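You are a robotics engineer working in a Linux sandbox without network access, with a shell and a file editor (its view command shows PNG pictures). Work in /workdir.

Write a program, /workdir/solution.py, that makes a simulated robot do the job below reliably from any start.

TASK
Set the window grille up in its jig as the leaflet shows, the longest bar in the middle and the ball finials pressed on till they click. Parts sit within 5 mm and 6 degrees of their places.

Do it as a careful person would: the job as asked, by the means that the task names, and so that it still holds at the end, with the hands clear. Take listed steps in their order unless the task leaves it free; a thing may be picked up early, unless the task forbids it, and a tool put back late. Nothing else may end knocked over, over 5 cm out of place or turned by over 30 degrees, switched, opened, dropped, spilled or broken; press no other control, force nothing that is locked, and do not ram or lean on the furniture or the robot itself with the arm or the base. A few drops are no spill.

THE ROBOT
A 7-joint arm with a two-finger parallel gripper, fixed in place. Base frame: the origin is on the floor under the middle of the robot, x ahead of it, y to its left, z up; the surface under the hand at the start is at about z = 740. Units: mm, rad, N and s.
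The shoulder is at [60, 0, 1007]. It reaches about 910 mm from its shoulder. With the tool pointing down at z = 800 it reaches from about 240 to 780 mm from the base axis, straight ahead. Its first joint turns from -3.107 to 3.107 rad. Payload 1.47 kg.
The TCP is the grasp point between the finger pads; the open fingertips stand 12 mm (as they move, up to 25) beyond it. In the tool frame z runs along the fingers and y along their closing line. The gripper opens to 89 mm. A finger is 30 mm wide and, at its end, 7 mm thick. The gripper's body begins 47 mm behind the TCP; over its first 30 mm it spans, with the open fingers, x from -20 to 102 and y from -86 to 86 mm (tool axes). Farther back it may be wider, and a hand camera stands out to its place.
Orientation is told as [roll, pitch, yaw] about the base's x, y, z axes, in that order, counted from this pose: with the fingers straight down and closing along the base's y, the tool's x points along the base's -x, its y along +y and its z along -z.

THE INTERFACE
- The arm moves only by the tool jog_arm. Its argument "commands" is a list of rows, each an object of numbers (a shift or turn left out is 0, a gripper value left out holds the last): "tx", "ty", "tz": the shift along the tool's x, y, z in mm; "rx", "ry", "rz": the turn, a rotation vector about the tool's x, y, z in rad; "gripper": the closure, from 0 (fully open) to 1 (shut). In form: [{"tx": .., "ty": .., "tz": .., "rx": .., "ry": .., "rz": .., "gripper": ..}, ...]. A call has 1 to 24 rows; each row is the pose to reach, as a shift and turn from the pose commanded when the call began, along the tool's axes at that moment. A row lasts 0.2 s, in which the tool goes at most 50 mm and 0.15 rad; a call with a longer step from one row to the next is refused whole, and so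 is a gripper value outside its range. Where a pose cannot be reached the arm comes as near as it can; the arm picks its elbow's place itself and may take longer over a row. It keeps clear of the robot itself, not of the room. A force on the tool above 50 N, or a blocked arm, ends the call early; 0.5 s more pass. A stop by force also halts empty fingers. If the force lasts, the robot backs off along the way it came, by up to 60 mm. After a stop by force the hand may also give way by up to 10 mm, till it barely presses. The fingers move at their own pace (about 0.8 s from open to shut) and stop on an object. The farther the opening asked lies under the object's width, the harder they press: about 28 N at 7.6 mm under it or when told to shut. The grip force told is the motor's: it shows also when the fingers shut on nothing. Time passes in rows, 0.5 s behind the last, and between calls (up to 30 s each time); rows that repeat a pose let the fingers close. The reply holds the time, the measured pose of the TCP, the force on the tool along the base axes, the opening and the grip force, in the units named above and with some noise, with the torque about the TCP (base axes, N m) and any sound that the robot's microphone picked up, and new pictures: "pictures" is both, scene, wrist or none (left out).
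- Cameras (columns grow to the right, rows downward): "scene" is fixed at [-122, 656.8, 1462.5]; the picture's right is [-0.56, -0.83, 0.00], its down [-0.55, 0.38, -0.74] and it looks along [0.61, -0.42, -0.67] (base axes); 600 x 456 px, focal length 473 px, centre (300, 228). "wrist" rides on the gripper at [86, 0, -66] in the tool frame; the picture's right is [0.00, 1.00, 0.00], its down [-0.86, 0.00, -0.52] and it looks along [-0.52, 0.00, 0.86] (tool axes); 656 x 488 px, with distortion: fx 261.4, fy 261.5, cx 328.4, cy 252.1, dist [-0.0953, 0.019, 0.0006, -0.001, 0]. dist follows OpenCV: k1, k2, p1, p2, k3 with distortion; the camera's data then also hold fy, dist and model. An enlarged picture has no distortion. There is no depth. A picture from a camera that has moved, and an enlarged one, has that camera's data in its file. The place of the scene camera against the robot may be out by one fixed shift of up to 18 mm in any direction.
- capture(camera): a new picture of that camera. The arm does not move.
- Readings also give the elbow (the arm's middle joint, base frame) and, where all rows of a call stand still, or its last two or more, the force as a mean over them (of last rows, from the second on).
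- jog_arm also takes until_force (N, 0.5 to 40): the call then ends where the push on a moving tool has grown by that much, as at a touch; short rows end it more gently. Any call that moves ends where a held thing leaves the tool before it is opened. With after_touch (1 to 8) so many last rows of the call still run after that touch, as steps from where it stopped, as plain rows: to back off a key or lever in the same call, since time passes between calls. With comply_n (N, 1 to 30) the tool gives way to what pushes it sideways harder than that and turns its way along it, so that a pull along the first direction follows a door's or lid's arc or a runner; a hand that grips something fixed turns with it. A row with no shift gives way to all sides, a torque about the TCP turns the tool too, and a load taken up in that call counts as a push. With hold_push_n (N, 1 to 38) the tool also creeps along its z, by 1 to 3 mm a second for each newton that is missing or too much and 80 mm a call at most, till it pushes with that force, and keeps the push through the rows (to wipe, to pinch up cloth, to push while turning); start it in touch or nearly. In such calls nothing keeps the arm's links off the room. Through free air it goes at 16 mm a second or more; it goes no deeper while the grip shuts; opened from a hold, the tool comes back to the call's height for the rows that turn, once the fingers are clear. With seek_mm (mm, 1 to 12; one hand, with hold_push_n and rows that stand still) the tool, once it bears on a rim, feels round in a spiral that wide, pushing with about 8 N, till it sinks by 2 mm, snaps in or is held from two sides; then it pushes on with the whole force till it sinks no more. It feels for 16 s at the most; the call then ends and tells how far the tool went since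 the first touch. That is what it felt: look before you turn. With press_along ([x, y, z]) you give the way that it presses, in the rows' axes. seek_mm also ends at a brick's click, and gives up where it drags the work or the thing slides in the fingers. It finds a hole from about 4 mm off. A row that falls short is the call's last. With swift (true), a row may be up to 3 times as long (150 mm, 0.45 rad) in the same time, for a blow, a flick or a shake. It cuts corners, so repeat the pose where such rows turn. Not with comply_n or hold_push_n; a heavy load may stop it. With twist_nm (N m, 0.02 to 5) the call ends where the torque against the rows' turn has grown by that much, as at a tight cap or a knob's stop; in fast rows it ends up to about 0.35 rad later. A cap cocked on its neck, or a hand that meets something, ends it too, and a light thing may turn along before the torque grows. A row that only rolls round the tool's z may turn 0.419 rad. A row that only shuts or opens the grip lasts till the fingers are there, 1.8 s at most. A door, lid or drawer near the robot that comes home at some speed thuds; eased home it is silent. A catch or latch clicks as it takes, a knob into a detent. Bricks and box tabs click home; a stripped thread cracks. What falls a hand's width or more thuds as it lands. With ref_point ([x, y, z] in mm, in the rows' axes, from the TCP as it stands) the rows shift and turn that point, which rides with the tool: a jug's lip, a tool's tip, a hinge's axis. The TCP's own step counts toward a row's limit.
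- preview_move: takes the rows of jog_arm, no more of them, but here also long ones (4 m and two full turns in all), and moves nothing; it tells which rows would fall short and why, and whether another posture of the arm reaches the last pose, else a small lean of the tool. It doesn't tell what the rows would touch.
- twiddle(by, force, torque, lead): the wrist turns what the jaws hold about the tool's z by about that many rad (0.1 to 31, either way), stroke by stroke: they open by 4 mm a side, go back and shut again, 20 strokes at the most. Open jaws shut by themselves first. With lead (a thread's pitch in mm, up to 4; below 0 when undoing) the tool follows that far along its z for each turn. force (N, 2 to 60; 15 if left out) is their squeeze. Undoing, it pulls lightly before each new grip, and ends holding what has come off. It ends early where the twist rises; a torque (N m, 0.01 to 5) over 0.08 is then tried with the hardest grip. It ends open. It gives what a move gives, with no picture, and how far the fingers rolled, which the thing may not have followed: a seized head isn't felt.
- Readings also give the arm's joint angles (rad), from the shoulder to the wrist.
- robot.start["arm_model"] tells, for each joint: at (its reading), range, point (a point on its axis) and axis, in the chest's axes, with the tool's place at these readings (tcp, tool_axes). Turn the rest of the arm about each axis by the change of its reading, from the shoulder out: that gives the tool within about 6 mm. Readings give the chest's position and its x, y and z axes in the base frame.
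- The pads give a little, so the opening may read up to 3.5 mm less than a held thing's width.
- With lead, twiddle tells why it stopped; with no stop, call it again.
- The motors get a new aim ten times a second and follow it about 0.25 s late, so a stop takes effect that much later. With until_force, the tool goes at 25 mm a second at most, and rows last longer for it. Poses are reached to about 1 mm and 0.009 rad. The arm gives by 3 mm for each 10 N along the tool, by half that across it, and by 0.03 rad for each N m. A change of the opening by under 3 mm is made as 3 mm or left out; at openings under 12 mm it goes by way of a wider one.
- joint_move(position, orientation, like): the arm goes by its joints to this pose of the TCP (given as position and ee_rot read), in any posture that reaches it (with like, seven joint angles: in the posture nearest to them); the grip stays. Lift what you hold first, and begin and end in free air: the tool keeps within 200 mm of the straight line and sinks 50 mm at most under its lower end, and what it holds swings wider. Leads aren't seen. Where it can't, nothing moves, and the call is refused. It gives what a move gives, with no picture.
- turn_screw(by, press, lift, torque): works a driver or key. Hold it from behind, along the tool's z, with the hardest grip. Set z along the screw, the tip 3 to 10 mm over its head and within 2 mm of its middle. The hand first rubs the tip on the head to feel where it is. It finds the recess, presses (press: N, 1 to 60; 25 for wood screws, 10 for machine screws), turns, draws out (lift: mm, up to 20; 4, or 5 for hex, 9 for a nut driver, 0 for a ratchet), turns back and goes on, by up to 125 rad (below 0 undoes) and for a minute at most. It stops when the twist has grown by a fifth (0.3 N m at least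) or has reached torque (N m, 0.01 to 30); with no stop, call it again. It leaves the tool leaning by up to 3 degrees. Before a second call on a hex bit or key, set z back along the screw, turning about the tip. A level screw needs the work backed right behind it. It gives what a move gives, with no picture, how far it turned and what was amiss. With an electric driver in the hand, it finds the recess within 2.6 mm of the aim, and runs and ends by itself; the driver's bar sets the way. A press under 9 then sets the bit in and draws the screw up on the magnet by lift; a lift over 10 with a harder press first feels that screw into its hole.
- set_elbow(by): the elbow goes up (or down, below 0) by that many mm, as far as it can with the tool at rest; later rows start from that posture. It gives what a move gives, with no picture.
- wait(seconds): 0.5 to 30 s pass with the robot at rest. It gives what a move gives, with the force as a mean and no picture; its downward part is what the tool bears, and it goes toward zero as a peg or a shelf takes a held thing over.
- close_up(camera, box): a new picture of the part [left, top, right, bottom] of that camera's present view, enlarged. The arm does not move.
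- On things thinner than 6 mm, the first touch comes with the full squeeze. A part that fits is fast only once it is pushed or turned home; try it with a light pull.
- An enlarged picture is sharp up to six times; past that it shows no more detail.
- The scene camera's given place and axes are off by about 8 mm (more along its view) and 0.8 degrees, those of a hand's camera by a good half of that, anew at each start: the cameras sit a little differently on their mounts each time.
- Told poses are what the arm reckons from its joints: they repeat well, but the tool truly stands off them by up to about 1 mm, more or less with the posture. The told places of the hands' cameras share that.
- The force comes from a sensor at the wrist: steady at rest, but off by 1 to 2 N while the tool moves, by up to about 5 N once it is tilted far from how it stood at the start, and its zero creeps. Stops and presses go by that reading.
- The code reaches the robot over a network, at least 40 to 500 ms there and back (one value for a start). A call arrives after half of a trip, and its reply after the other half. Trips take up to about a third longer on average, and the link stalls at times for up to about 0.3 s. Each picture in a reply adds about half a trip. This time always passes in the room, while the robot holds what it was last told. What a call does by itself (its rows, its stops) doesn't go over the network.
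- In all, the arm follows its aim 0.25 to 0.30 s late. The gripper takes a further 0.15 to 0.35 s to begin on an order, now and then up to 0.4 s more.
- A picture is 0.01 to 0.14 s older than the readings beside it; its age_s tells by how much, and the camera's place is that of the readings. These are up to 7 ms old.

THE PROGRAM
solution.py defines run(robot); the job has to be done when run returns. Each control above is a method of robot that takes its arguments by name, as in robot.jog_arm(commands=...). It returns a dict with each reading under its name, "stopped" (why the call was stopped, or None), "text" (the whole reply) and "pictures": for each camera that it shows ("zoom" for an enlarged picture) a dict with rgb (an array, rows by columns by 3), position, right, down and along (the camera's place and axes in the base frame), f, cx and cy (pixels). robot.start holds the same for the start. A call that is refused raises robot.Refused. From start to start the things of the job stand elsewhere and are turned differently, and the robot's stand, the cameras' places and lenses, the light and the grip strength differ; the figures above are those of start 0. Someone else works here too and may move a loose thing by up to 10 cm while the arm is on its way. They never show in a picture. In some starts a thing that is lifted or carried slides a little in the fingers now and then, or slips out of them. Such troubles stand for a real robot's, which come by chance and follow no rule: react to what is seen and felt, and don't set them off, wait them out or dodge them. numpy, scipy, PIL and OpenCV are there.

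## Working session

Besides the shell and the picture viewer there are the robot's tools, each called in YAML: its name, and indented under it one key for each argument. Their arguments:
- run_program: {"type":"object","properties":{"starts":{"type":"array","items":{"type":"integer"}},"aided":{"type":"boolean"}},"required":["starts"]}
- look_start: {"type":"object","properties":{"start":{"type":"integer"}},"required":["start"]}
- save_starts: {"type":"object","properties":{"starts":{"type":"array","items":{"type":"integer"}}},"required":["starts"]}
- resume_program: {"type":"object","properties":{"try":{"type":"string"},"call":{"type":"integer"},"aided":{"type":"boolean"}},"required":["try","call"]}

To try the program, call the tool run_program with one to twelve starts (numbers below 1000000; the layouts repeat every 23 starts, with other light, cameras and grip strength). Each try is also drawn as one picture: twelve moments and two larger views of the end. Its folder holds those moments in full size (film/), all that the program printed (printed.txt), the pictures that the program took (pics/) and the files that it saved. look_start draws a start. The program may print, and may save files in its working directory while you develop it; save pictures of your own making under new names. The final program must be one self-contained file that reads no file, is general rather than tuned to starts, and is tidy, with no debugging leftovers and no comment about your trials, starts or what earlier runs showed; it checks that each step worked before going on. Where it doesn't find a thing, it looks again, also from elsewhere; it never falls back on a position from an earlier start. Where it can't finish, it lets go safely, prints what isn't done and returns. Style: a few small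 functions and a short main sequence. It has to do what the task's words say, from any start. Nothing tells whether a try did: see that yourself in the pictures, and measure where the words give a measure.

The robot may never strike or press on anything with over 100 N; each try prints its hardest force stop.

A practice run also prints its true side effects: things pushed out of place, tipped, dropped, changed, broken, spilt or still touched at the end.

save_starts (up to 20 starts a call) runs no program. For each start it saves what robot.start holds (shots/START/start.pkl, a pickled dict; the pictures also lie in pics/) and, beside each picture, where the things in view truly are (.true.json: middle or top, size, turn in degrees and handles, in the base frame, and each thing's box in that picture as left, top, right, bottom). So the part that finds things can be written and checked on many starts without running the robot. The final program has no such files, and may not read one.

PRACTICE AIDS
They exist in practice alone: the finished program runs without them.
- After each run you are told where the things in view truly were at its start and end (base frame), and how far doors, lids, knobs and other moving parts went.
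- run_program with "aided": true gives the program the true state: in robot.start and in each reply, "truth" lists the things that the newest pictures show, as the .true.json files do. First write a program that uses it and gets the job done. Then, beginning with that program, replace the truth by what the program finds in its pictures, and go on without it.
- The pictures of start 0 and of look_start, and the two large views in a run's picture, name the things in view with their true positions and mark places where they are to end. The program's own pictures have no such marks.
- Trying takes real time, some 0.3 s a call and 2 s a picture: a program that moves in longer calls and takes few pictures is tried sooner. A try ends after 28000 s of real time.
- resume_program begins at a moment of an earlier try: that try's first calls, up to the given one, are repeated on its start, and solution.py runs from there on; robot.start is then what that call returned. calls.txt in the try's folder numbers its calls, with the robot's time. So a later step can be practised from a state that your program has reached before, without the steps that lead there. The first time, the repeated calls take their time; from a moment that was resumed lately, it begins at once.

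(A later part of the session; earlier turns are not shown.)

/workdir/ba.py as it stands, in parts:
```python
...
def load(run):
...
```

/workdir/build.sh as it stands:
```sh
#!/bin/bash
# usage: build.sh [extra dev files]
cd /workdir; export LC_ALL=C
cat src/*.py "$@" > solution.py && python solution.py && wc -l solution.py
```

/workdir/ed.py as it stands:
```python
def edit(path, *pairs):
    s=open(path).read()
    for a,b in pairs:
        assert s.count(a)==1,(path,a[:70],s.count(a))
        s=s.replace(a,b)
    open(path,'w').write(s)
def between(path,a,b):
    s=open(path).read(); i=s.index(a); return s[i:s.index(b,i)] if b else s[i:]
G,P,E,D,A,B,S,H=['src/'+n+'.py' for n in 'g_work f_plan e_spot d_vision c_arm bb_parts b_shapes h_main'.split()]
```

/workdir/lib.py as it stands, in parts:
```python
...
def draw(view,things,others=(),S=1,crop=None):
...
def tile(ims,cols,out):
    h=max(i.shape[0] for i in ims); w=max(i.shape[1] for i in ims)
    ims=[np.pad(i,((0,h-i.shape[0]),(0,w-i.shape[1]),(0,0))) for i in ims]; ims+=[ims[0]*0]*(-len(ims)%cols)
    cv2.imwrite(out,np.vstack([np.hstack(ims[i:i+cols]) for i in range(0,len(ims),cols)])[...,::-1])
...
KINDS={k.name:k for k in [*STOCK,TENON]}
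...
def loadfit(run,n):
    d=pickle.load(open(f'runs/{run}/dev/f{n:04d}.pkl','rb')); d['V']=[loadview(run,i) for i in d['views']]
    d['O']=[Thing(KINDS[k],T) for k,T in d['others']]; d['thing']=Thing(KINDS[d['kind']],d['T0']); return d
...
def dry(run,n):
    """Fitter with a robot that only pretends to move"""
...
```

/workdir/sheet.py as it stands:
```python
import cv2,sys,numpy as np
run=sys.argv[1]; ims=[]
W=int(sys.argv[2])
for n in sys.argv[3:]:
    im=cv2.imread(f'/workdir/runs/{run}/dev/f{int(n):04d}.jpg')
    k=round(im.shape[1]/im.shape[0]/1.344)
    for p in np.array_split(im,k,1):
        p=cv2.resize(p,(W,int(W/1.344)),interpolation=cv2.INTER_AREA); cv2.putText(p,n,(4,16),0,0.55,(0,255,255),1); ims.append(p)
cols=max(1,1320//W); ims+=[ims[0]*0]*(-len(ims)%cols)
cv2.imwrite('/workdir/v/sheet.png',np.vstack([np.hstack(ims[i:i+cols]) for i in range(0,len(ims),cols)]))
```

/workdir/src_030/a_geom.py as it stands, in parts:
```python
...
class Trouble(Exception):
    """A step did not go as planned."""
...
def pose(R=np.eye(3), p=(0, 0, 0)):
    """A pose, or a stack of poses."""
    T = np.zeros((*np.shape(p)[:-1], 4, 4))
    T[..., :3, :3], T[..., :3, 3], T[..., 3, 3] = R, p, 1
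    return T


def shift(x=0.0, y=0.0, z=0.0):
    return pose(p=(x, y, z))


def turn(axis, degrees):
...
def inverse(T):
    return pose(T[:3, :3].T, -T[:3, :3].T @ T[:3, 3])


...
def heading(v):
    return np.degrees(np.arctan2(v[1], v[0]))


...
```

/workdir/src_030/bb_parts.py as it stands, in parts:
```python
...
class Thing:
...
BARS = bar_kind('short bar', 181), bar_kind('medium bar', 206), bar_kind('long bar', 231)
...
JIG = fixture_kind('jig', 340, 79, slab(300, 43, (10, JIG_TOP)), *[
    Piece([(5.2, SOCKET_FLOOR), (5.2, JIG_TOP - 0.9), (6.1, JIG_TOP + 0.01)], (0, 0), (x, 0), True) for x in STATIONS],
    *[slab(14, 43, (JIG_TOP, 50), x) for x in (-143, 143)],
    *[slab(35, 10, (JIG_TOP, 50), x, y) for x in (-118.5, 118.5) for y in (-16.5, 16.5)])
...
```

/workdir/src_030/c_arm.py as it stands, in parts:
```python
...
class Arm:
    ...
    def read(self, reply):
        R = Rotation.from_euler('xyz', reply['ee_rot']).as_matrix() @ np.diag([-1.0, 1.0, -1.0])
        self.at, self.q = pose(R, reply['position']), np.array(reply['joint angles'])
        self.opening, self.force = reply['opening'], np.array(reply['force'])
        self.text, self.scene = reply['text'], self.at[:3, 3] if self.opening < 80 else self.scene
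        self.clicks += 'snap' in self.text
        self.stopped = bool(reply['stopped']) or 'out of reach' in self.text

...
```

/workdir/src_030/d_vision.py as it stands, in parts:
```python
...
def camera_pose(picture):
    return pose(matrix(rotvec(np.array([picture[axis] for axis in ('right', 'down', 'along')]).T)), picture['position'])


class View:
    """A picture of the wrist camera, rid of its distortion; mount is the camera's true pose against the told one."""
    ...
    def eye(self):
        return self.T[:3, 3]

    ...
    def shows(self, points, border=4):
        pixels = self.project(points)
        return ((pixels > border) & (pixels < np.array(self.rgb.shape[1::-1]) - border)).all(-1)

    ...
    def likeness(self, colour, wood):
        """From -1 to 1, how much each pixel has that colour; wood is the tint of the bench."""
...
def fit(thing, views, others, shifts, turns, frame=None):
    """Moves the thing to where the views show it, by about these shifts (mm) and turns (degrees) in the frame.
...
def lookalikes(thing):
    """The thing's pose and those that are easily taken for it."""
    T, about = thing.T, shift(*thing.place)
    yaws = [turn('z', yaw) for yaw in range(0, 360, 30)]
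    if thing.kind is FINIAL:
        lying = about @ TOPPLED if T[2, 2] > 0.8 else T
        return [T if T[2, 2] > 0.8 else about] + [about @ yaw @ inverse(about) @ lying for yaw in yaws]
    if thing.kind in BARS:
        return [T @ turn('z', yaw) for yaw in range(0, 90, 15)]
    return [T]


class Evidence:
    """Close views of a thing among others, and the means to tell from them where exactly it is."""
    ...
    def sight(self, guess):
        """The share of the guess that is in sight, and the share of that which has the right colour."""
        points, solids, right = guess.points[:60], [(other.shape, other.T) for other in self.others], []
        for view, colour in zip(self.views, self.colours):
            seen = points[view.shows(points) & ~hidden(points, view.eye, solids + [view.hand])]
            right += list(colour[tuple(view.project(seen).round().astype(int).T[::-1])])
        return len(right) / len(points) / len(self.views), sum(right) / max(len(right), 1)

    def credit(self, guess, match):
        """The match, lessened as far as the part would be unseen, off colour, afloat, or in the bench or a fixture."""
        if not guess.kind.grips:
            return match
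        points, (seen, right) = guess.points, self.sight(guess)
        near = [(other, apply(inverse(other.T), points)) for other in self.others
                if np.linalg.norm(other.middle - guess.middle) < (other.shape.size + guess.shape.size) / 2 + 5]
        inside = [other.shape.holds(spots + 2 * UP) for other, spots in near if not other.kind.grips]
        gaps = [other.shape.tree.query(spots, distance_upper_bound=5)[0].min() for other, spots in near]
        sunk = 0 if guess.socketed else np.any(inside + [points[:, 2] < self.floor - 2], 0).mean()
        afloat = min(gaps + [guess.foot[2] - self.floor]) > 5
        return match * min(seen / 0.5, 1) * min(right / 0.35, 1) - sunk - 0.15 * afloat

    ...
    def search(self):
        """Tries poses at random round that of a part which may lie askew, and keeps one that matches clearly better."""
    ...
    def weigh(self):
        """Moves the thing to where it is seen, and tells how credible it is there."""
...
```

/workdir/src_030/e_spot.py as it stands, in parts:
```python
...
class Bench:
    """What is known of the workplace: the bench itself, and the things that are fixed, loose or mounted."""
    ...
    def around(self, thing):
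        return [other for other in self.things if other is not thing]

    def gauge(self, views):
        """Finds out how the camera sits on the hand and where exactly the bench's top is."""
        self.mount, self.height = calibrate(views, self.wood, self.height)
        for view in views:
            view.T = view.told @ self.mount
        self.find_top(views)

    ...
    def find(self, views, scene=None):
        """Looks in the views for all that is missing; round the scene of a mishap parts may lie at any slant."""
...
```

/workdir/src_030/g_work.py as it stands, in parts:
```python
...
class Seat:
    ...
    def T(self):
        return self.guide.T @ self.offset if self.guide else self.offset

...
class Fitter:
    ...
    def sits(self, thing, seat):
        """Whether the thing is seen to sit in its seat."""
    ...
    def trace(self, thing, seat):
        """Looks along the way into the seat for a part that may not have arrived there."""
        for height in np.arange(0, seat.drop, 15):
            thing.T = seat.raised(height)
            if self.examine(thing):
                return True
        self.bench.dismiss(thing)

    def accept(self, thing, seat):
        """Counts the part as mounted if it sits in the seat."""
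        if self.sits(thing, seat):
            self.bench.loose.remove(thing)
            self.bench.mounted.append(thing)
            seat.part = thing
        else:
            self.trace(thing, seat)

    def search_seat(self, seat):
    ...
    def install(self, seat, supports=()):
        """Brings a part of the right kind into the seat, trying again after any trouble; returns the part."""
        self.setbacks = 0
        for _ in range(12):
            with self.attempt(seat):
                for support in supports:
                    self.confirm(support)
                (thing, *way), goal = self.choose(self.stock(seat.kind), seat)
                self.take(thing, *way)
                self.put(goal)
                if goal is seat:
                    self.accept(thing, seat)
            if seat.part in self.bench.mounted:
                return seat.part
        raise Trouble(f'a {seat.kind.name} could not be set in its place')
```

```bash
cd /workdir && export OMP_NUM_THREADS=1 && cat >> lib.py <<'E'
import json
def picview(run,name,mount=np.eye(4),opening=89):
    p=json.load(open(f'runs/{run}/pics/{name}.json')); p['rgb']=cv2.imread(f'runs/{run}/pics/{name}.png')[...,::-1].copy()
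    st=pickle.load(open('runs/029_start25/dev/start.pkl','rb'))
    at=pose(Rotation.from_euler('xyz',st['ee_rot']).as_matrix()@np.diag([-1.,1,-1]),st['position'])
    cam=inverse(at)@camera_pose(st['pictures']['wrist'])
    v=View(p,camera_pose(p)@inverse(cam),opening,mount); v.name=name; return v
def picnames(run):
    return sorted((f.split('/')[-1][:-4] for f in glob.glob(f'runs/{run}/pics/*.png')),key=lambda s:int(s.split('_')[0]))
E
cat > t70.py <<'E'
exec(open('lib.py').read())
run='031_start20'; N=picnames(run)
V=[picview(run,n) for n in N if 'wrist' in n and not n.startswith('000')]
b=Bench(V[:4],740.); b.gauge(V); b.find(V); print(b.height,b.mount[:3,3])
for t in b.fixtures: print(t.kind.name,t.place,heading(t.T[:3,0]))
pickle.dump((b.wood,b.mount,b.height,b.top,[(t.kind.name,t.T) for t in b.fixtures],[(t.kind.name,t.T) for t in b.loose]),open('b20.pkl','wb'))
jig=[t for t in b.fixtures if t.kind is JIG][0]
for n in N:
    if 'zoom' in n and int(n.split('_')[0])<460:
        v=picview(run,n,b.mount); print(n,v.shows(jig.points).mean().round(2),end='; ')
E
python t70.py
```

```text
740.1823223072467 [ 1.03  0.6  -7.5 ]
leaflet [755.1  291.5  744.97] 41.6560097001901
jig [457.52 332.47 740.88] 134.93588566289867
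rail rack [731.18 123.19 739.73] -44.98625425962369
ring cradle [190.72 430.19 741.92] -44.968694878565834
peg board [586.1   34.5  741.08] -45.063566639633265
bar rack [320.52 620.06 741.2 ] 135.24937107330092
067_zoom 0.05; 076_zoom 0.06; 084_zoom 0.0; 091_zoom 0.0; 099_zoom 0.0; 106_zoom 0.0; 113_zoom 0.0; 120_zoom 0.0; 127_zoom 0.0; 134_zoom 0.0; 141_zoom 0.0; 148_zoom 0.03; 155_zoom 0.0; 162_zoom 0.0; 169_zoom 0.0; 176_zoom 0.0; 183_zoom 0.0; 191_zoom 0.0; 197_zoom 0.0; 204_zoom 0.0; 211_zoom 0.0; 217_zoom 0.0; 224_zoom 0.0; 230_zoom 0.0; 237_zoom 0.0; 241_zoom 0.0; 246_zoom 0.02; 254_zoom 0.0; 260_zoom 0.06; 267_zoom 0.0; 273_zoom 0.16; 280_zoom 0.0; 286_zoom 0.03; 294_zoom 0.0; 298_zoom 0.0; 304_zoom 0.0; 310_zoom 0.0; 314_zoom 0.0; 319_zoom 0.03; 328_zoom 0.03; 334_zoom 1.0; 341_zoom 1.0; 347_zoom 0.0; 353_zoom 0.04; 360_zoom 0.05; 366_zoom 0.28; 372_zoom 0.02; 380_zoom 0.04; 387_zoom 0.01; 393_zoom 0.05; 398_zoom 0.47; 406_zoom 0.36; 412_zoom 0.84; 415_zoom 0.83; 426_zoom 0.99; 433_zoom 1.0; 439_zoom 0.98; 446_zoom 0.99; 452_zoom 0.99; 459_zoom 0.84; 
```

```bash
cd /workdir && export OMP_NUM_THREADS=1 && cat > t71.py <<'E'
exec(open('lib.py').read())
run='031_start20'
b=Bench.__new__(Bench); b.wood,b.mount,b.height,b.top,fx,lo=pickle.load(open('b20.pkl','rb')); b.mounted=[];b.mistakes=[]
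b.fixtures=[Thing(KINDS[k],T) for k,T in fx]; b.loose=[Thing(KINDS[k],T) for k,T in lo]
jig=[t for t in b.fixtures if t.kind is JIG][0]
V=[picview(run,n,b.mount) for n in ('334_zoom','341_zoom')]
T0=jig.T; print(Evidence(jig,V,b).weigh(),jig.place,heading(jig.T[:3,0]))
ims=[draw(v,[jig],b.things) for v in V]
for dx in range(-24,25,3):
    t=Thing(JIG,T0@shift(dx)); m=fit(t,V,b.around(jig),(1,1,.03),(.02,.02,.7)); print(dx,round(m,2),t.place)
t=Thing(JIG,shift(467,325.5,740.3)@turn('z',135)); print(fit(t,V,b.around(jig),(1,1,.03),(.02,.02,.7)),t.place)
tile(ims+[draw(v,[t],b.around(jig)) for v in V],2,'v/a.png')
E
python t71.py
```

```text
0.2957254769212556 [457.79 332.88 740.87] 134.94117897704433
-24 0.3 [474.46 316.3  740.86]
-21 0.29 [474.06 316.68 740.87]
-18 0.27 [470.89 319.79 740.87]
-15 0.38 [466.42 324.27 740.87]
-12 0.39 [466.22 324.46 740.87]
-9 0.38 [466.04 324.64 740.87]
-6 0.29 [463.39 327.24 740.87]
-3 0.28 [458.63 332.03 740.88]
0 0.29 [457.81 332.84 740.88]
3 0.28 [457.38 333.28 740.88]
6 0.26 [453.48 337.23 740.88]
9 0.25 [450.66 340.   740.88]
12 0.25 [448.56 342.09 740.88]
15 0.26 [447.2  343.48 740.89]
18 0.25 [444.8  345.93 740.89]
21 0.25 [443.1  347.62 740.89]
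24 0.25 [440.98 349.71 740.89]
0.3876656228519499 [466.32 324.52 740.3 ]
```

View /workdir/v/a.png

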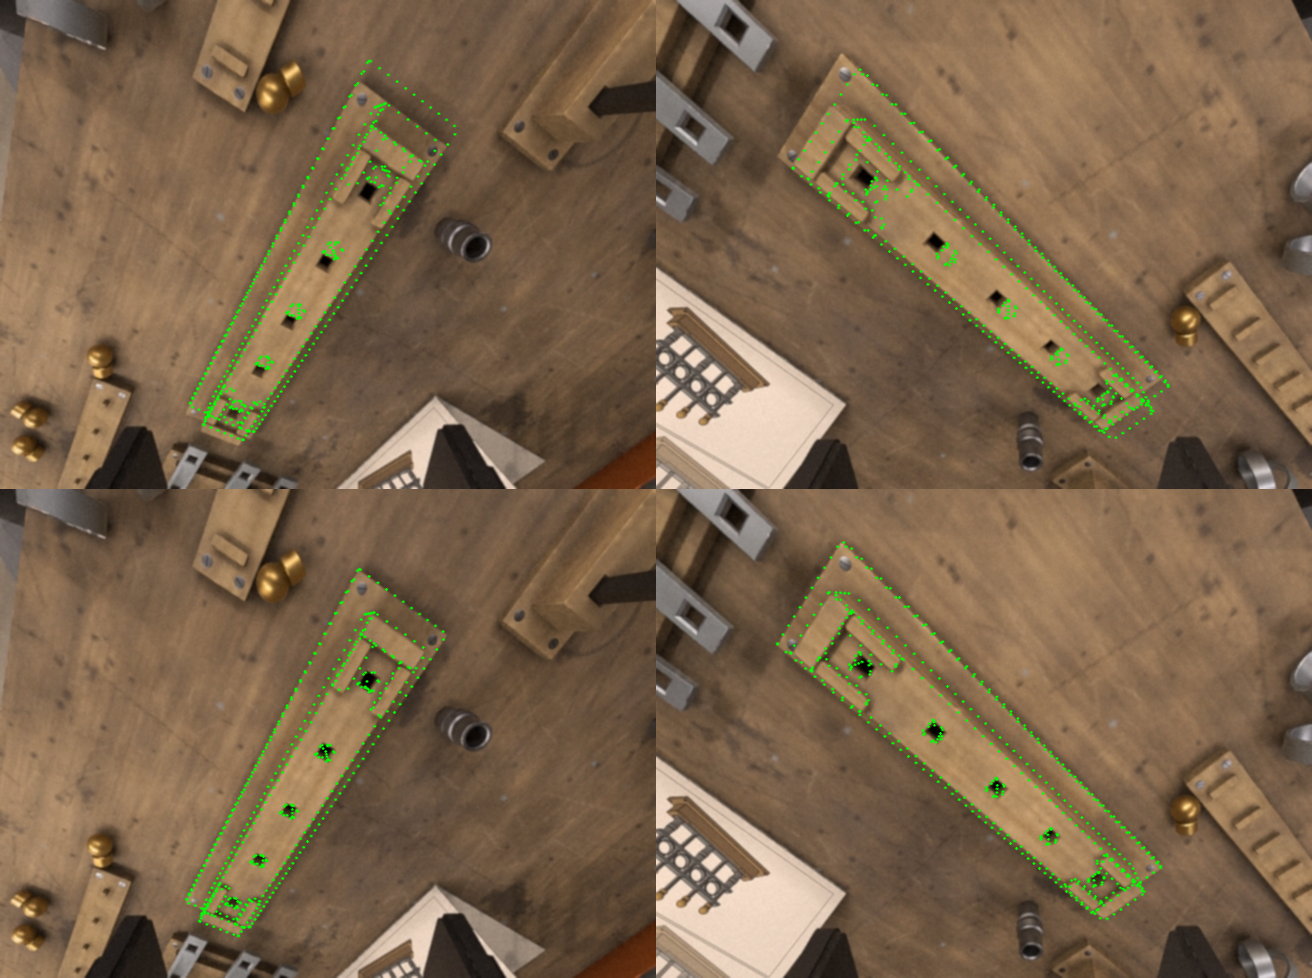

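```bash
cd /workdir && export OMP_NUM_THREADS=1 && cat > t72.py <<'E'
exec(open('lib.py').read())
import re,os
runs=sorted(d.split('/')[1] for d in glob.glob('runs/*/dev') if int(d.split('/')[1][:3])>=20)[int(sys.argv[1])::2]
for run in runs:
    log=open(f'runs/{run}/dev/log.txt').read(); out=[]
    for name in ('jig','rail rack','ring cradle','peg board','bar rack'):
        m=re.search(r'credit [^\n]*\n[^\n]*fit#(\d+) '+name+' ',log)
        if not m: continue
        try: d=loadfit(run,int(m[1]))
        except Exception as e: continue
        res=[]
        for dx in range(-64,65,8):
            t=Thing(d['thing'].kind,d['T0']@shift(dx)); mm=fit(t,d['V'],d['O'],(3,3,.1),(.02,.02,1.4)); res.append((mm,(inverse(d['T0'])@t.T)[0,3]))
        near=max([r for r in res if abs(r[1])<2.5],default=(0,0)); far=max(r for r in res if abs(r[1])>=2.5)
        out.append(f'{name[:4]} {near[0]:.2f}/{far[0]:.2f}@{far[1]:.0f}'+('!' if far[0]>near[0] else ''))
    if out: print(run,' | '.join(out),flush=True)
E
(python t72.py 0 > o0.txt & python t72.py 1 > o1.txt; wait); sort o0.txt o1.txt
```

```text
029_start17 jig 0.44/0.32@-12 | rail 0.44/0.31@-12 | ring 0.45/0.36@6 | peg  0.37/0.31@48 | bar  0.35/0.31@10
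029_start18 jig 0.46/0.33@58 | rail 0.51/0.36@-11 | ring 0.48/0.40@6 | peg  0.59/0.48@48 | bar  0.32/0.30@11
029_start25 jig 0.39/0.29@-11 | rail 0.48/0.33@11 | ring 0.43/0.38@6 | peg  0.48/0.40@-48 | bar  0.28/0.24@-4
029_start26 jig 0.49/0.35@13 | rail 0.43/0.34@-11 | ring 0.52/0.43@6 | peg  0.53/0.45@48 | bar  0.38/0.35@5
029_start29 jig 0.50/0.36@58 | rail 0.53/0.35@11 | ring 0.47/0.38@40 | peg  0.61/0.49@-48 | bar  0.38/0.33@12
```

```bash
cd /workdir && export OMP_NUM_THREADS=1 && python - <<'E'
from ed import *
edit(D,("""    if thing.kind in BARS:
        return [T @ turn('z', yaw) for yaw in range(0, 90, 15)]
    return [T]
""","""    if thing.kind in BARS:
        return [T @ turn('z', yaw) for yaw in range(0, 90, 15)]
    if not thing.kind.grips:
        return [T @ shift(x=x) for x in range(-24, 25, 8)] + [T @ shift(y=y) for y in (-10, 10)]
    return [T]
"""))
edit(G,('''        """Counts the part as mounted if it sits in the seat."""
        if self.sits(thing, seat):
            self.bench.loose.remove(thing)
            self.bench.mounted.append(thing)
            seat.part = thing
        else:
            self.trace(thing, seat)
''','''        """Counts the part as mounted if it sits in the seat, and tells whether it does."""
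        if not self.sits(thing, seat):
            self.trace(thing, seat)
            return False
        self.bench.loose.remove(thing)
        self.bench.mounted.append(thing)
        seat.part = thing
        return True
'''),('''                if goal is seat:
                    self.accept(thing, seat)
''','''                if goal is seat and not self.accept(thing, seat):
                    raise Trouble(f'the {seat.kind.name} does not sit in its place')
'''))
E
python t71.py | head -1; sed -n 268,292p runs/029_start25/dev/log.txt | cut -c1-120; python sheet.py 030_start25 1300 12 13; python - <<'E'
import cv2,numpy as np
ims=[cv2.imread(f'/workdir/runs/031_start{s}/film.png')[600:1000] for s in (19,21,22)]
cv2.imwrite('/workdir/v/b.png',np.vstack(ims))
E
```

```text
0.41339106519209207 [466.22 324.48 740.85] 134.97400193036106
 811   1406  260     credit 0.67 up 1.00
 811   1406  260     fit#76 medium bar m=0.63 d=[0. 0. 0.] r=[-0.  0. -0.] 
 811   1406  260     fit#77 tenon m=0.46 d=[ 0.  -0.1  0. ] r=[ 0.  0. -0.] 
 811   1406  260    examine -> True
 811   1406  260    examine sleeve [257.1  63.3  28.7]
 824   1428  266     credit 0.47 up 1.00
 824   1428  266     fit#78 sleeve m=0.47 d=[-0. -0. -0.] r=[-0.  0. -0.] 
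 824   1428  266    examine -> True
 824   1428  266    examine sleeve [362.4  40.2  28.5]
 839   1456  271     credit 0.47 up 1.00
 839   1456  272     fit#79 sleeve m=0.45 d=[ 0.  0. -0.] r=[ 0.  0. -0.] 
 839   1456  272    examine -> True
 839   1456  272    survey 
 897   1530  280     best -> medium bar [600. 324. 747.]
 897   1530  280    examine medium bar [ 477.1 -144.2    4.2]
 908   1556  285     credit 0.51 up 0.01
 908   1556  285     fit#80 medium bar m=0.57 d=[ 0.  0. -0.] r=[ 0. -0.  0.] 
 925   1588  288     fit#81 tenon m=0.46 d=[ 0.3 -0.5 -0. ] r=[-0. -0. -0.] 
 942   1617  289     fit#82 tenon m=0.15 d=[-0.1 -4.4  0.8] r=[-0. -0.  0.] 
 942   1617  289    examine -> True
 942   1617  295    find_urgent -> []
 942   1617  295   blocker 
 942   1617  295    TROUBLE in blocker the medium bar cannot be taken hold of
 942   1617  295   recover 
 945   1627  295   review 250
```

View /workdir/v/sheet.png

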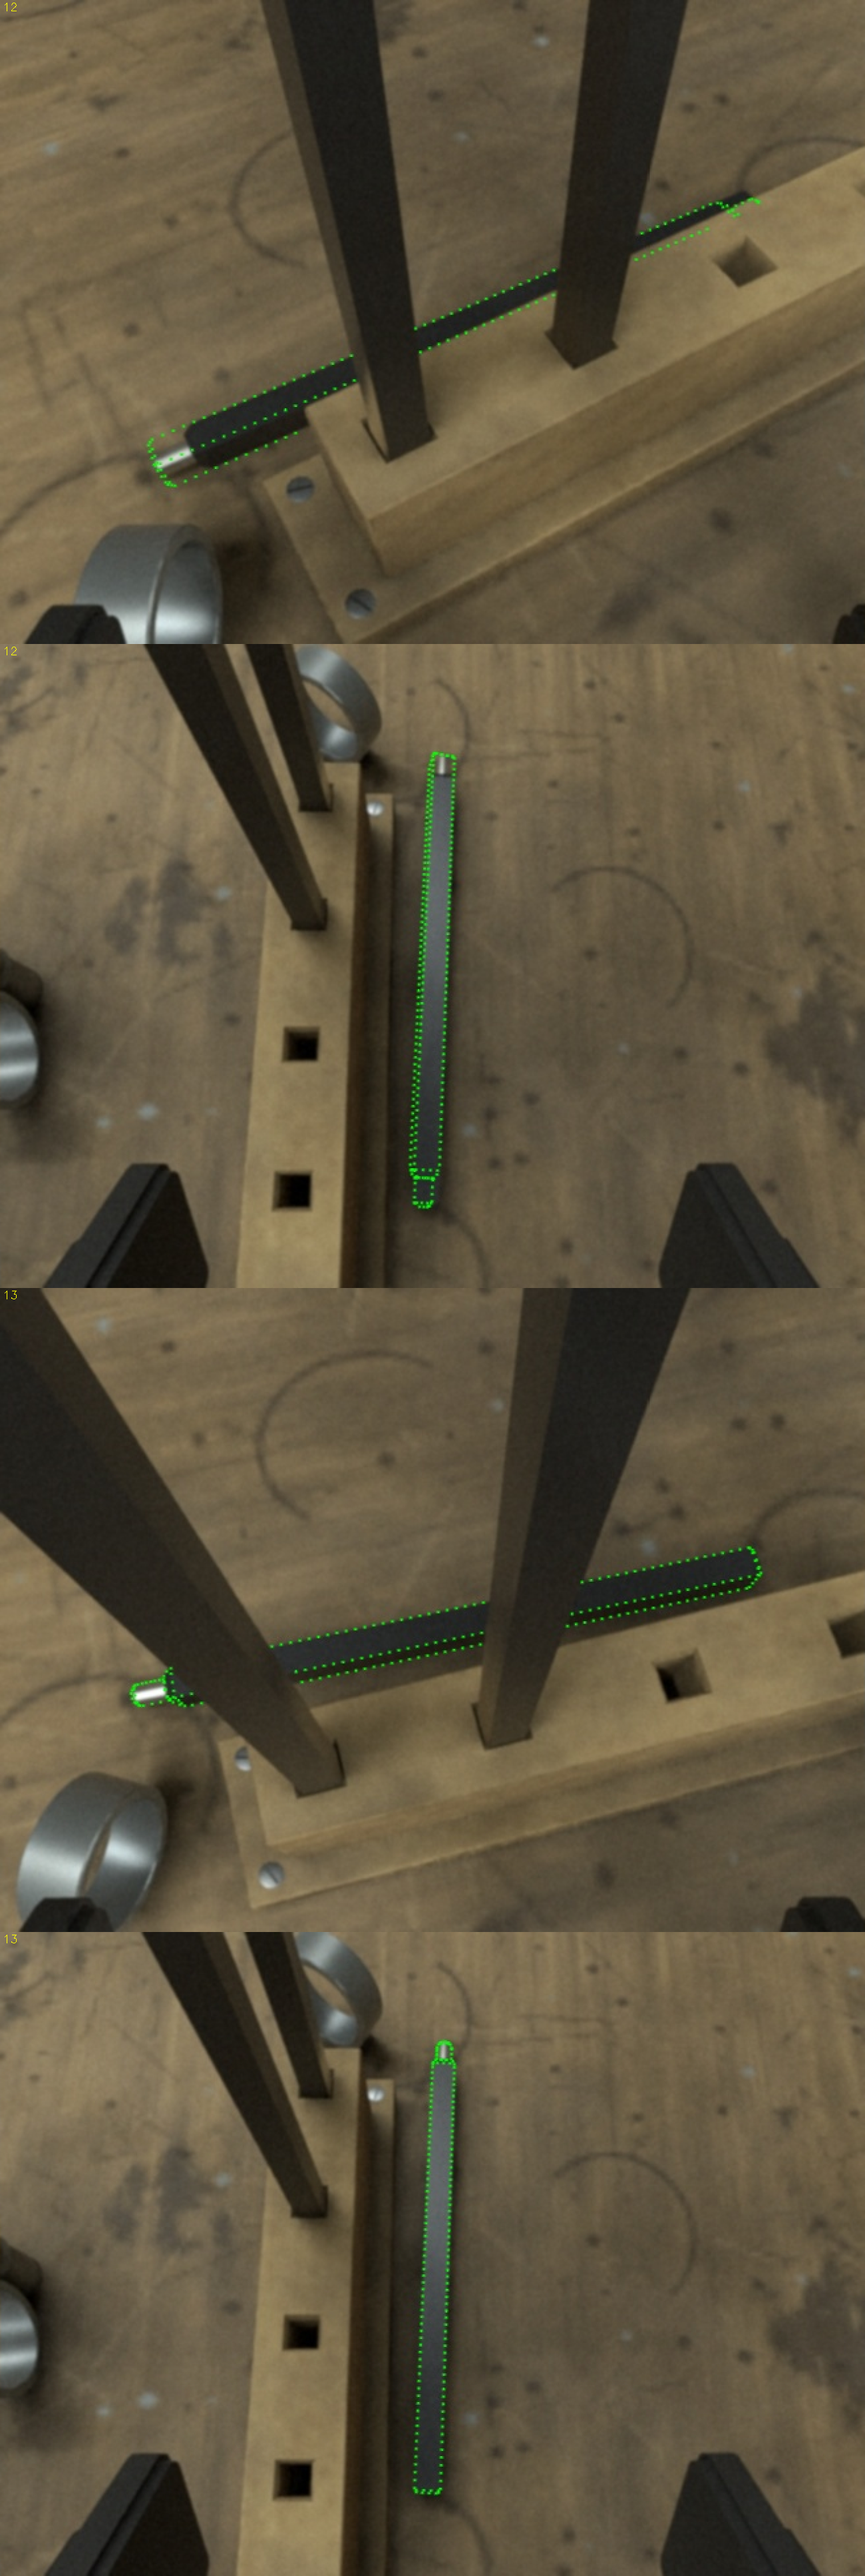

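View /workdir/v/b.png

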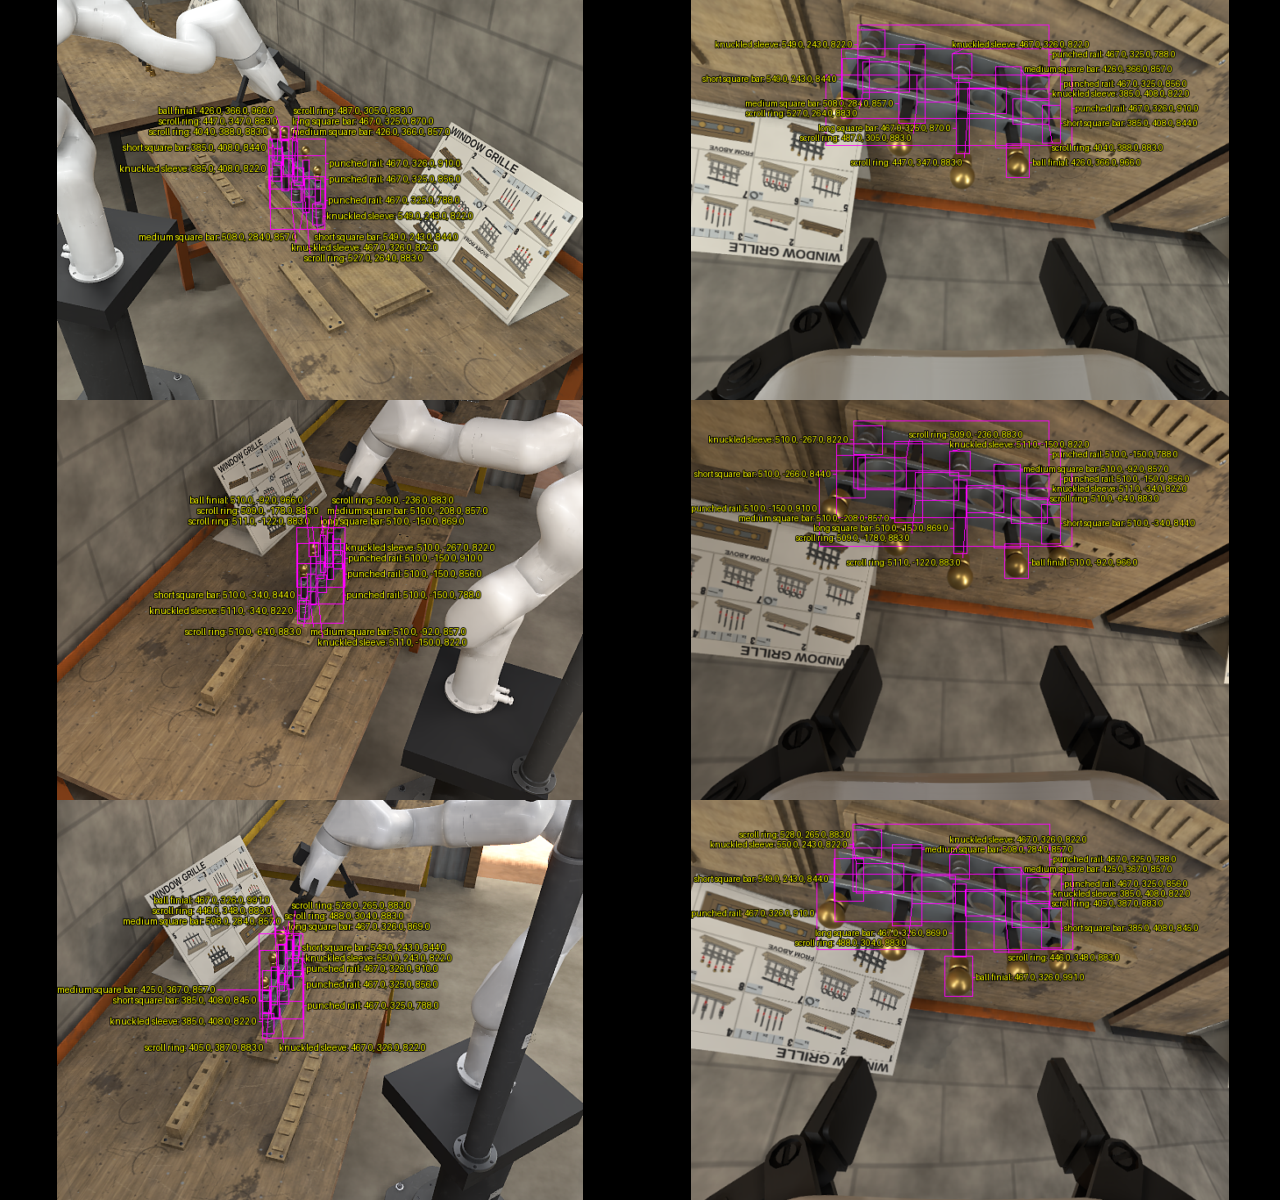

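```bash
cd /workdir && export OMP_NUM_THREADS=1 && cat > t73.py <<'E'
exec(open('lib.py').read())
f=dry('029_start25',723); b=f.bench
ims=[]
for n in (12,13):
    d=loadfit('030_start25',n); t=d['thing']; b.around=lambda x:d['O']
    e=Evidence(t,d['V'],b); print(e.sight(t),e.credit(t,1.0),t.middle,t.foot)
    print(e.weigh(),e.sight(t),t.middle,t.T[:3,2])
    ims+=[(np.dstack([v.likeness('iron',b.wood)]*3)*127+128).astype('u1')[::2,::2] for v in d['V']]
tile(ims,4,'v/a.png')
E
python t73.py
```

```text
(0.7083333333333334, np.float64(0.8823529411764706)) 1.0 [599.17 323.32 745.55] [599.17 323.32 739.72]
0.3508896569140319 (0.7083333333333334, np.float64(0.8588235294117647)) [599.13 321.89 745.6 ] [-0.04 -1.   -0.  ]
(0.825, np.float64(0.9797979797979798)) 0.8283333333333334 [600.12 324.38 744.49] [600.12 324.38 738.95]
0.36321257359615944 (0.8166666666666667, np.float64(0.9693877551020408)) [600.12 324.28 744.57] [0.04 1.   0.01]
```

View /workdir/v/a.png

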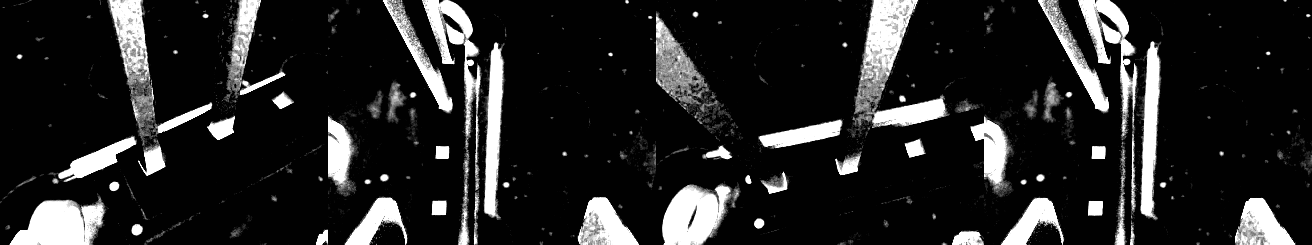

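```bash
cd /workdir && export OMP_NUM_THREADS=1 && python - <<'E'
from ed import *
edit(D,("points[:, 2] < self.floor - 2]","points[:, 2] < self.floor - 3.5]"),
("""        return [T @ turn('z', yaw) for yaw in range(0, 90, 15)]
    if not""","""        ends = [T] + [T @ shift(z=thing.shape.low[2] - slide) @ turn('x', 180) for slide in (0, 11) if thing.fallen]
        return [end @ turn('z', yaw) for end in ends for yaw in range(0, 90, 15)]
    if not"""))
E
python t73.py; python - <<'E'
import pickle,glob
for d in sorted(glob.glob('/workdir/runs/02[5-9]*/dev')):
    s=sorted(glob.glob(d+'/s0*.pkl'))
    if s: print(d.split('/')[3],round(pickle.load(open(s[0],'rb'))['height'],1),end='; ')
E
```

```text
(0.7083333333333334, np.float64(0.8823529411764706)) 1.0 [599.17 323.32 745.55] [599.17 323.32 739.72]
0.5829233585605849 (0.7666666666666667, np.float64(0.8804347826086957)) [599.87 324.59 744.58] [0.04 1.   0.  ]
(0.825, np.float64(0.9797979797979798)) 1.0 [600.12 324.38 744.49] [600.12 324.38 738.95]
0.5235203868279911 (0.8916666666666667, np.float64(0.9439252336448598)) [599.86 312.25 743.89] [-0.04 -1.   -0.  ]
025_start12 739.0; 025_start13 739.6; 025_start14 739.8; 025_start15 739.5; 025_start16 738.9; 027_start13 740.0; 027_start14 739.4; 027_start27 739.4; 027_start34 739.7; 028_start28 741.1; 028_start31 740.5; 028_start34 739.3; 028_start36 738.1; 028_start37 739.5; 029_start17 738.8; 029_start18 741.1; 029_start25 741.7; 029_start26 740.3; 029_start29 740.0; 
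```

```bash
cd /workdir && ./build.sh hooks.py && rm -rf runs/030_start25/pics
```

```text
1946 solution.py
```

resume_program:
  try: "029_start25"
  call: 942

```text
start 25: the program ran to its end; ended at 3425 s after 1195 calls; force stops 0; side effects: none; picture: runs/032_start25/film.png
truly, at the start (base frame, mm): punched rail middle [443.0, -383.0, 766.0], turned -88.0 degrees; punched rail middle [497.0, -380.0, 766.0], turned -91.0 degrees; punched rail middle [552.0, -381.0, 766.0], turned -92.0 degrees; short square bar middle [555.0, 179.0, 844.0], turned -90.0 degrees; medium square bar middle [555.0, 323.0, 857.0], turned -90.0 degrees; long square bar middle [555.0, 371.0, 869.0], turned -90.0 degrees; medium square bar middle [555.0, 275.0, 857.0], turned -90.0 degrees; short square bar middle [555.0, 227.0, 844.0], turned -90.0 degrees; knuckled sleeve middle [396.0, 207.0, 770.0], turned -97.0 degrees; knuckled sleeve middle [419.0, 312.0, 770.0], turned -104.0 degrees; knuckled sleeve middle [258.0, 197.0, 770.0], turned 114.0 degrees; scroll ring middle [516.0, 105.0, 763.0], turned -114.0 degrees; scroll ring middle [552.0, 438.0, 763.0], turned 150.0 degrees; scroll ring middle [427.0, 279.0, 763.0], turned 98.0 degrees; scroll ring middle [251.0, -202.0, 763.0], turned -170.0 degrees; ball finial middle [291.0, -143.0, 750.0], turned -92.0 degrees
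truly, at the end (base frame, mm): punched rail middle [461.0, -49.0, 910.0], turned 90.0 degrees; punched rail middle [460.0, -50.0, 856.0], turned -90.0 degrees; punched rail middle [460.0, -50.0, 788.0], turned -90.0 degrees; short square bar middle [460.0, -166.0, 844.0], turned 90.0 degrees; medium square bar middle [460.0, 8.0, 857.0], turned 180.0 degrees; long square bar middle [460.0, -50.0, 870.0], turned -90.0 degrees; medium square bar middle [460.0, -108.0, 857.0], turned 180.0 degrees; short square bar middle [460.0, 66.0, 844.0], turned 180.0 degrees; knuckled sleeve middle [460.0, -166.0, 822.0], turned 162.0 degrees; knuckled sleeve middle [461.0, 66.0, 822.0], turned -153.0 degrees; knuckled sleeve middle [461.0, -50.0, 822.0], turned 76.0 degrees; scroll ring middle [461.0, 37.0, 883.0], turned -90.0 degrees; scroll ring middle [460.0, -78.0, 883.0], turned 90.0 degrees; scroll ring middle [460.0, -138.0, 883.0], turned -90.0 degrees; scroll ring middle [461.0, -19.0, 883.0], turned -90.0 degrees; ball finial middle [461.0, -49.0, 991.0], turned -1.0 degrees
Trying again: the medium bar is not where it was.
Trying again: the medium bar could not be taken where it lay.
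```

```bash
cd /workdir && grep -n "drag\|TROUBLE\|~\|take medium\|examine medium\|blocker" runs/032_start25/dev/log.txt | cut -c1-170 | head -50; grep -c snap runs/032_start25/dev/log.txt; cat an.py
```

```text
4: 723      0    2   take medium bar [325.4 -96.5 204.6] yaw -0 tilt 0
6: 732   1630    2    TROUBLE in take the medium bar is not where it was
26: 792   1730   13    examine medium bar [325.4 -96.5 218.3]
30: 804   1750   14    examine medium bar [373.2 -96.7 217.8]
45: 905   1888   26   examine medium bar [ 270.7 -137.4    6. ]
53: 953   1973   34   blocker 
54: 953   1973   34    TROUBLE in blocker the medium bar cannot be taken hold of
55: 953   1973   34   drag [ 477.4 -144.5    2.6]
56: 959   1985   35      ~ jog_arm row 7: F changed by as m z 774.2 F [0.1, -0.5, 1.2] op 0.0
57: 961   1988   35   drag -> [ 298.1 -181.4   31.3] yaw -30 tilt -0[-0.7  0.3  4.7]
77:1023   2092   46    examine medium bar [373.1 -96.5 217.7]
90:1062   2156   53    examine medium bar [ 477.3 -184.5    2.5]
100:1105   2225   66   take medium bar [ 328.8 -170.2   24.7] yaw 9 tilt -0
111:1139   2278   69   examine medium bar [590.8 162.4   5.5]
118:1172   2330   76   take medium bar [591.1 109.3  30. ] yaw -90 tilt 40
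136:1207   2384   78   take medium bar [373.4 -96.6 204.6] yaw 0 tilt 0
360:1666   3082  117       ~ jog_arm None heard: snap z 957.6 F [-0.9, 0.3, 12.5] op 21.9
380:1711   3144  120       ~ jog_arm None heard: snap z 954.4 F [-0.3, -1.2, 23.1] op 21.9
399:1754   3200  124       ~ jog_arm None heard: snap z 981.9 F [-0.3, 0.3, 12.2] op 21.9
419:1798   3260  127       ~ jog_arm None heard: snap z 981.0 F [-0.1, -1.1, 24.8] op 21.9
480:1907   3411  143       ~ jog_arm None heard: snap z 1008.7 F [-0.6, 0.2, 21.3] op 21.9
5
# anomalies of runs: an.py 019
import sys,re,glob,collections,numpy as np
M=collections.defaultdict(list)
for run in sorted(glob.glob(f'/workdir/runs/{sys.argv[1]}*')):
    print('##',run.split('/')[-1]); ctx=''; kind=''; out=[]; last=''
    for l in open(run+'/dev/log.txt'):
        m=re.match(r' *(\d+) +(\d+) +(\d+) +(.*)',l)
        if not m: out.append(l.rstrip()); continue
        n=m[1]; t=re.sub(r'\s+',' ',m[4]).replace('[ ','[').replace(' ]',']'); w=t.split()
        if w[0] in('examine','take','put','sits') and '->' not in t: ctx=w[0]
        if w[0]=='take' and '->' not in t: kind=t[5:].split(' [')[0]
        f=re.match(r'fit#(\d+) (.*) m=([\d.]+)',t)
        if f: M[(f[2].split()[-1] if 'bar' in f[2] and 'rack' not in f[2] else f[2],ctx)].append(float(f[3])); last=t
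        h=re.match(r'hold#(\d+) m=(\d+)/(\d+)/(\d+)[/\d]* d=\[(.*?)\] r=\[(.*?)\]',t)
        if h:
            M[((kind.split() or ['?'])[-1],'hold')].append(max(map(int,h.groups()[1:4]))/100); d,r=(np.abs(np.array(x.split(),float)).max() for x in h.groups()[4:6])
            if d>2.5 or r>(4 if kind in('finial','ring','sleeve') else 1.5): out.append(f'{n} {kind} {t[:75]}')
        if 'examine -> False' in t: out.append(f'{n} reject {last[:32]}'+(' REAL' if 'e=' in last else ''))
        elif 'TROUBLE' in t or 'REFUSED' in t or 'STOP' in t or t.startswith(('lay_down','feel_down','seek','DROP','RECOVERED','find_urgent -> [(')) or t.startswith('end'): out.append(f'{n} {t[:90]}'+(f' t={m[2]} cpu={m[3]}' if t.startswith('end') else ''))
        elif '-> False' in t: out.append(f'{n} {kind} {t[:15]}')
        elif t.startswith('survey') and n!='0': out.append(f'{n} survey')
        elif t.startswith('~') and 'F changed' not in t and 'snap' not in t: out.append(f'{n} {kind} {t[:80]}')
    print(' | '.join(out))
if len(sys.argv)>2:
  for k in sorted(M): print(*k,len(M[k]),np.percentile(M[k],[0,10,50]).round(2),end='; ')
```

```bash
cd /workdir && echo "dict(survey=25, recover=25)" > dev.cfg && rm -rf src_030 && cp -r src src_033 && rm -rf runs/032*/pics runs/029*/pics runs/031_start{19,21,22}/pics
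```

```text
(no output)
```

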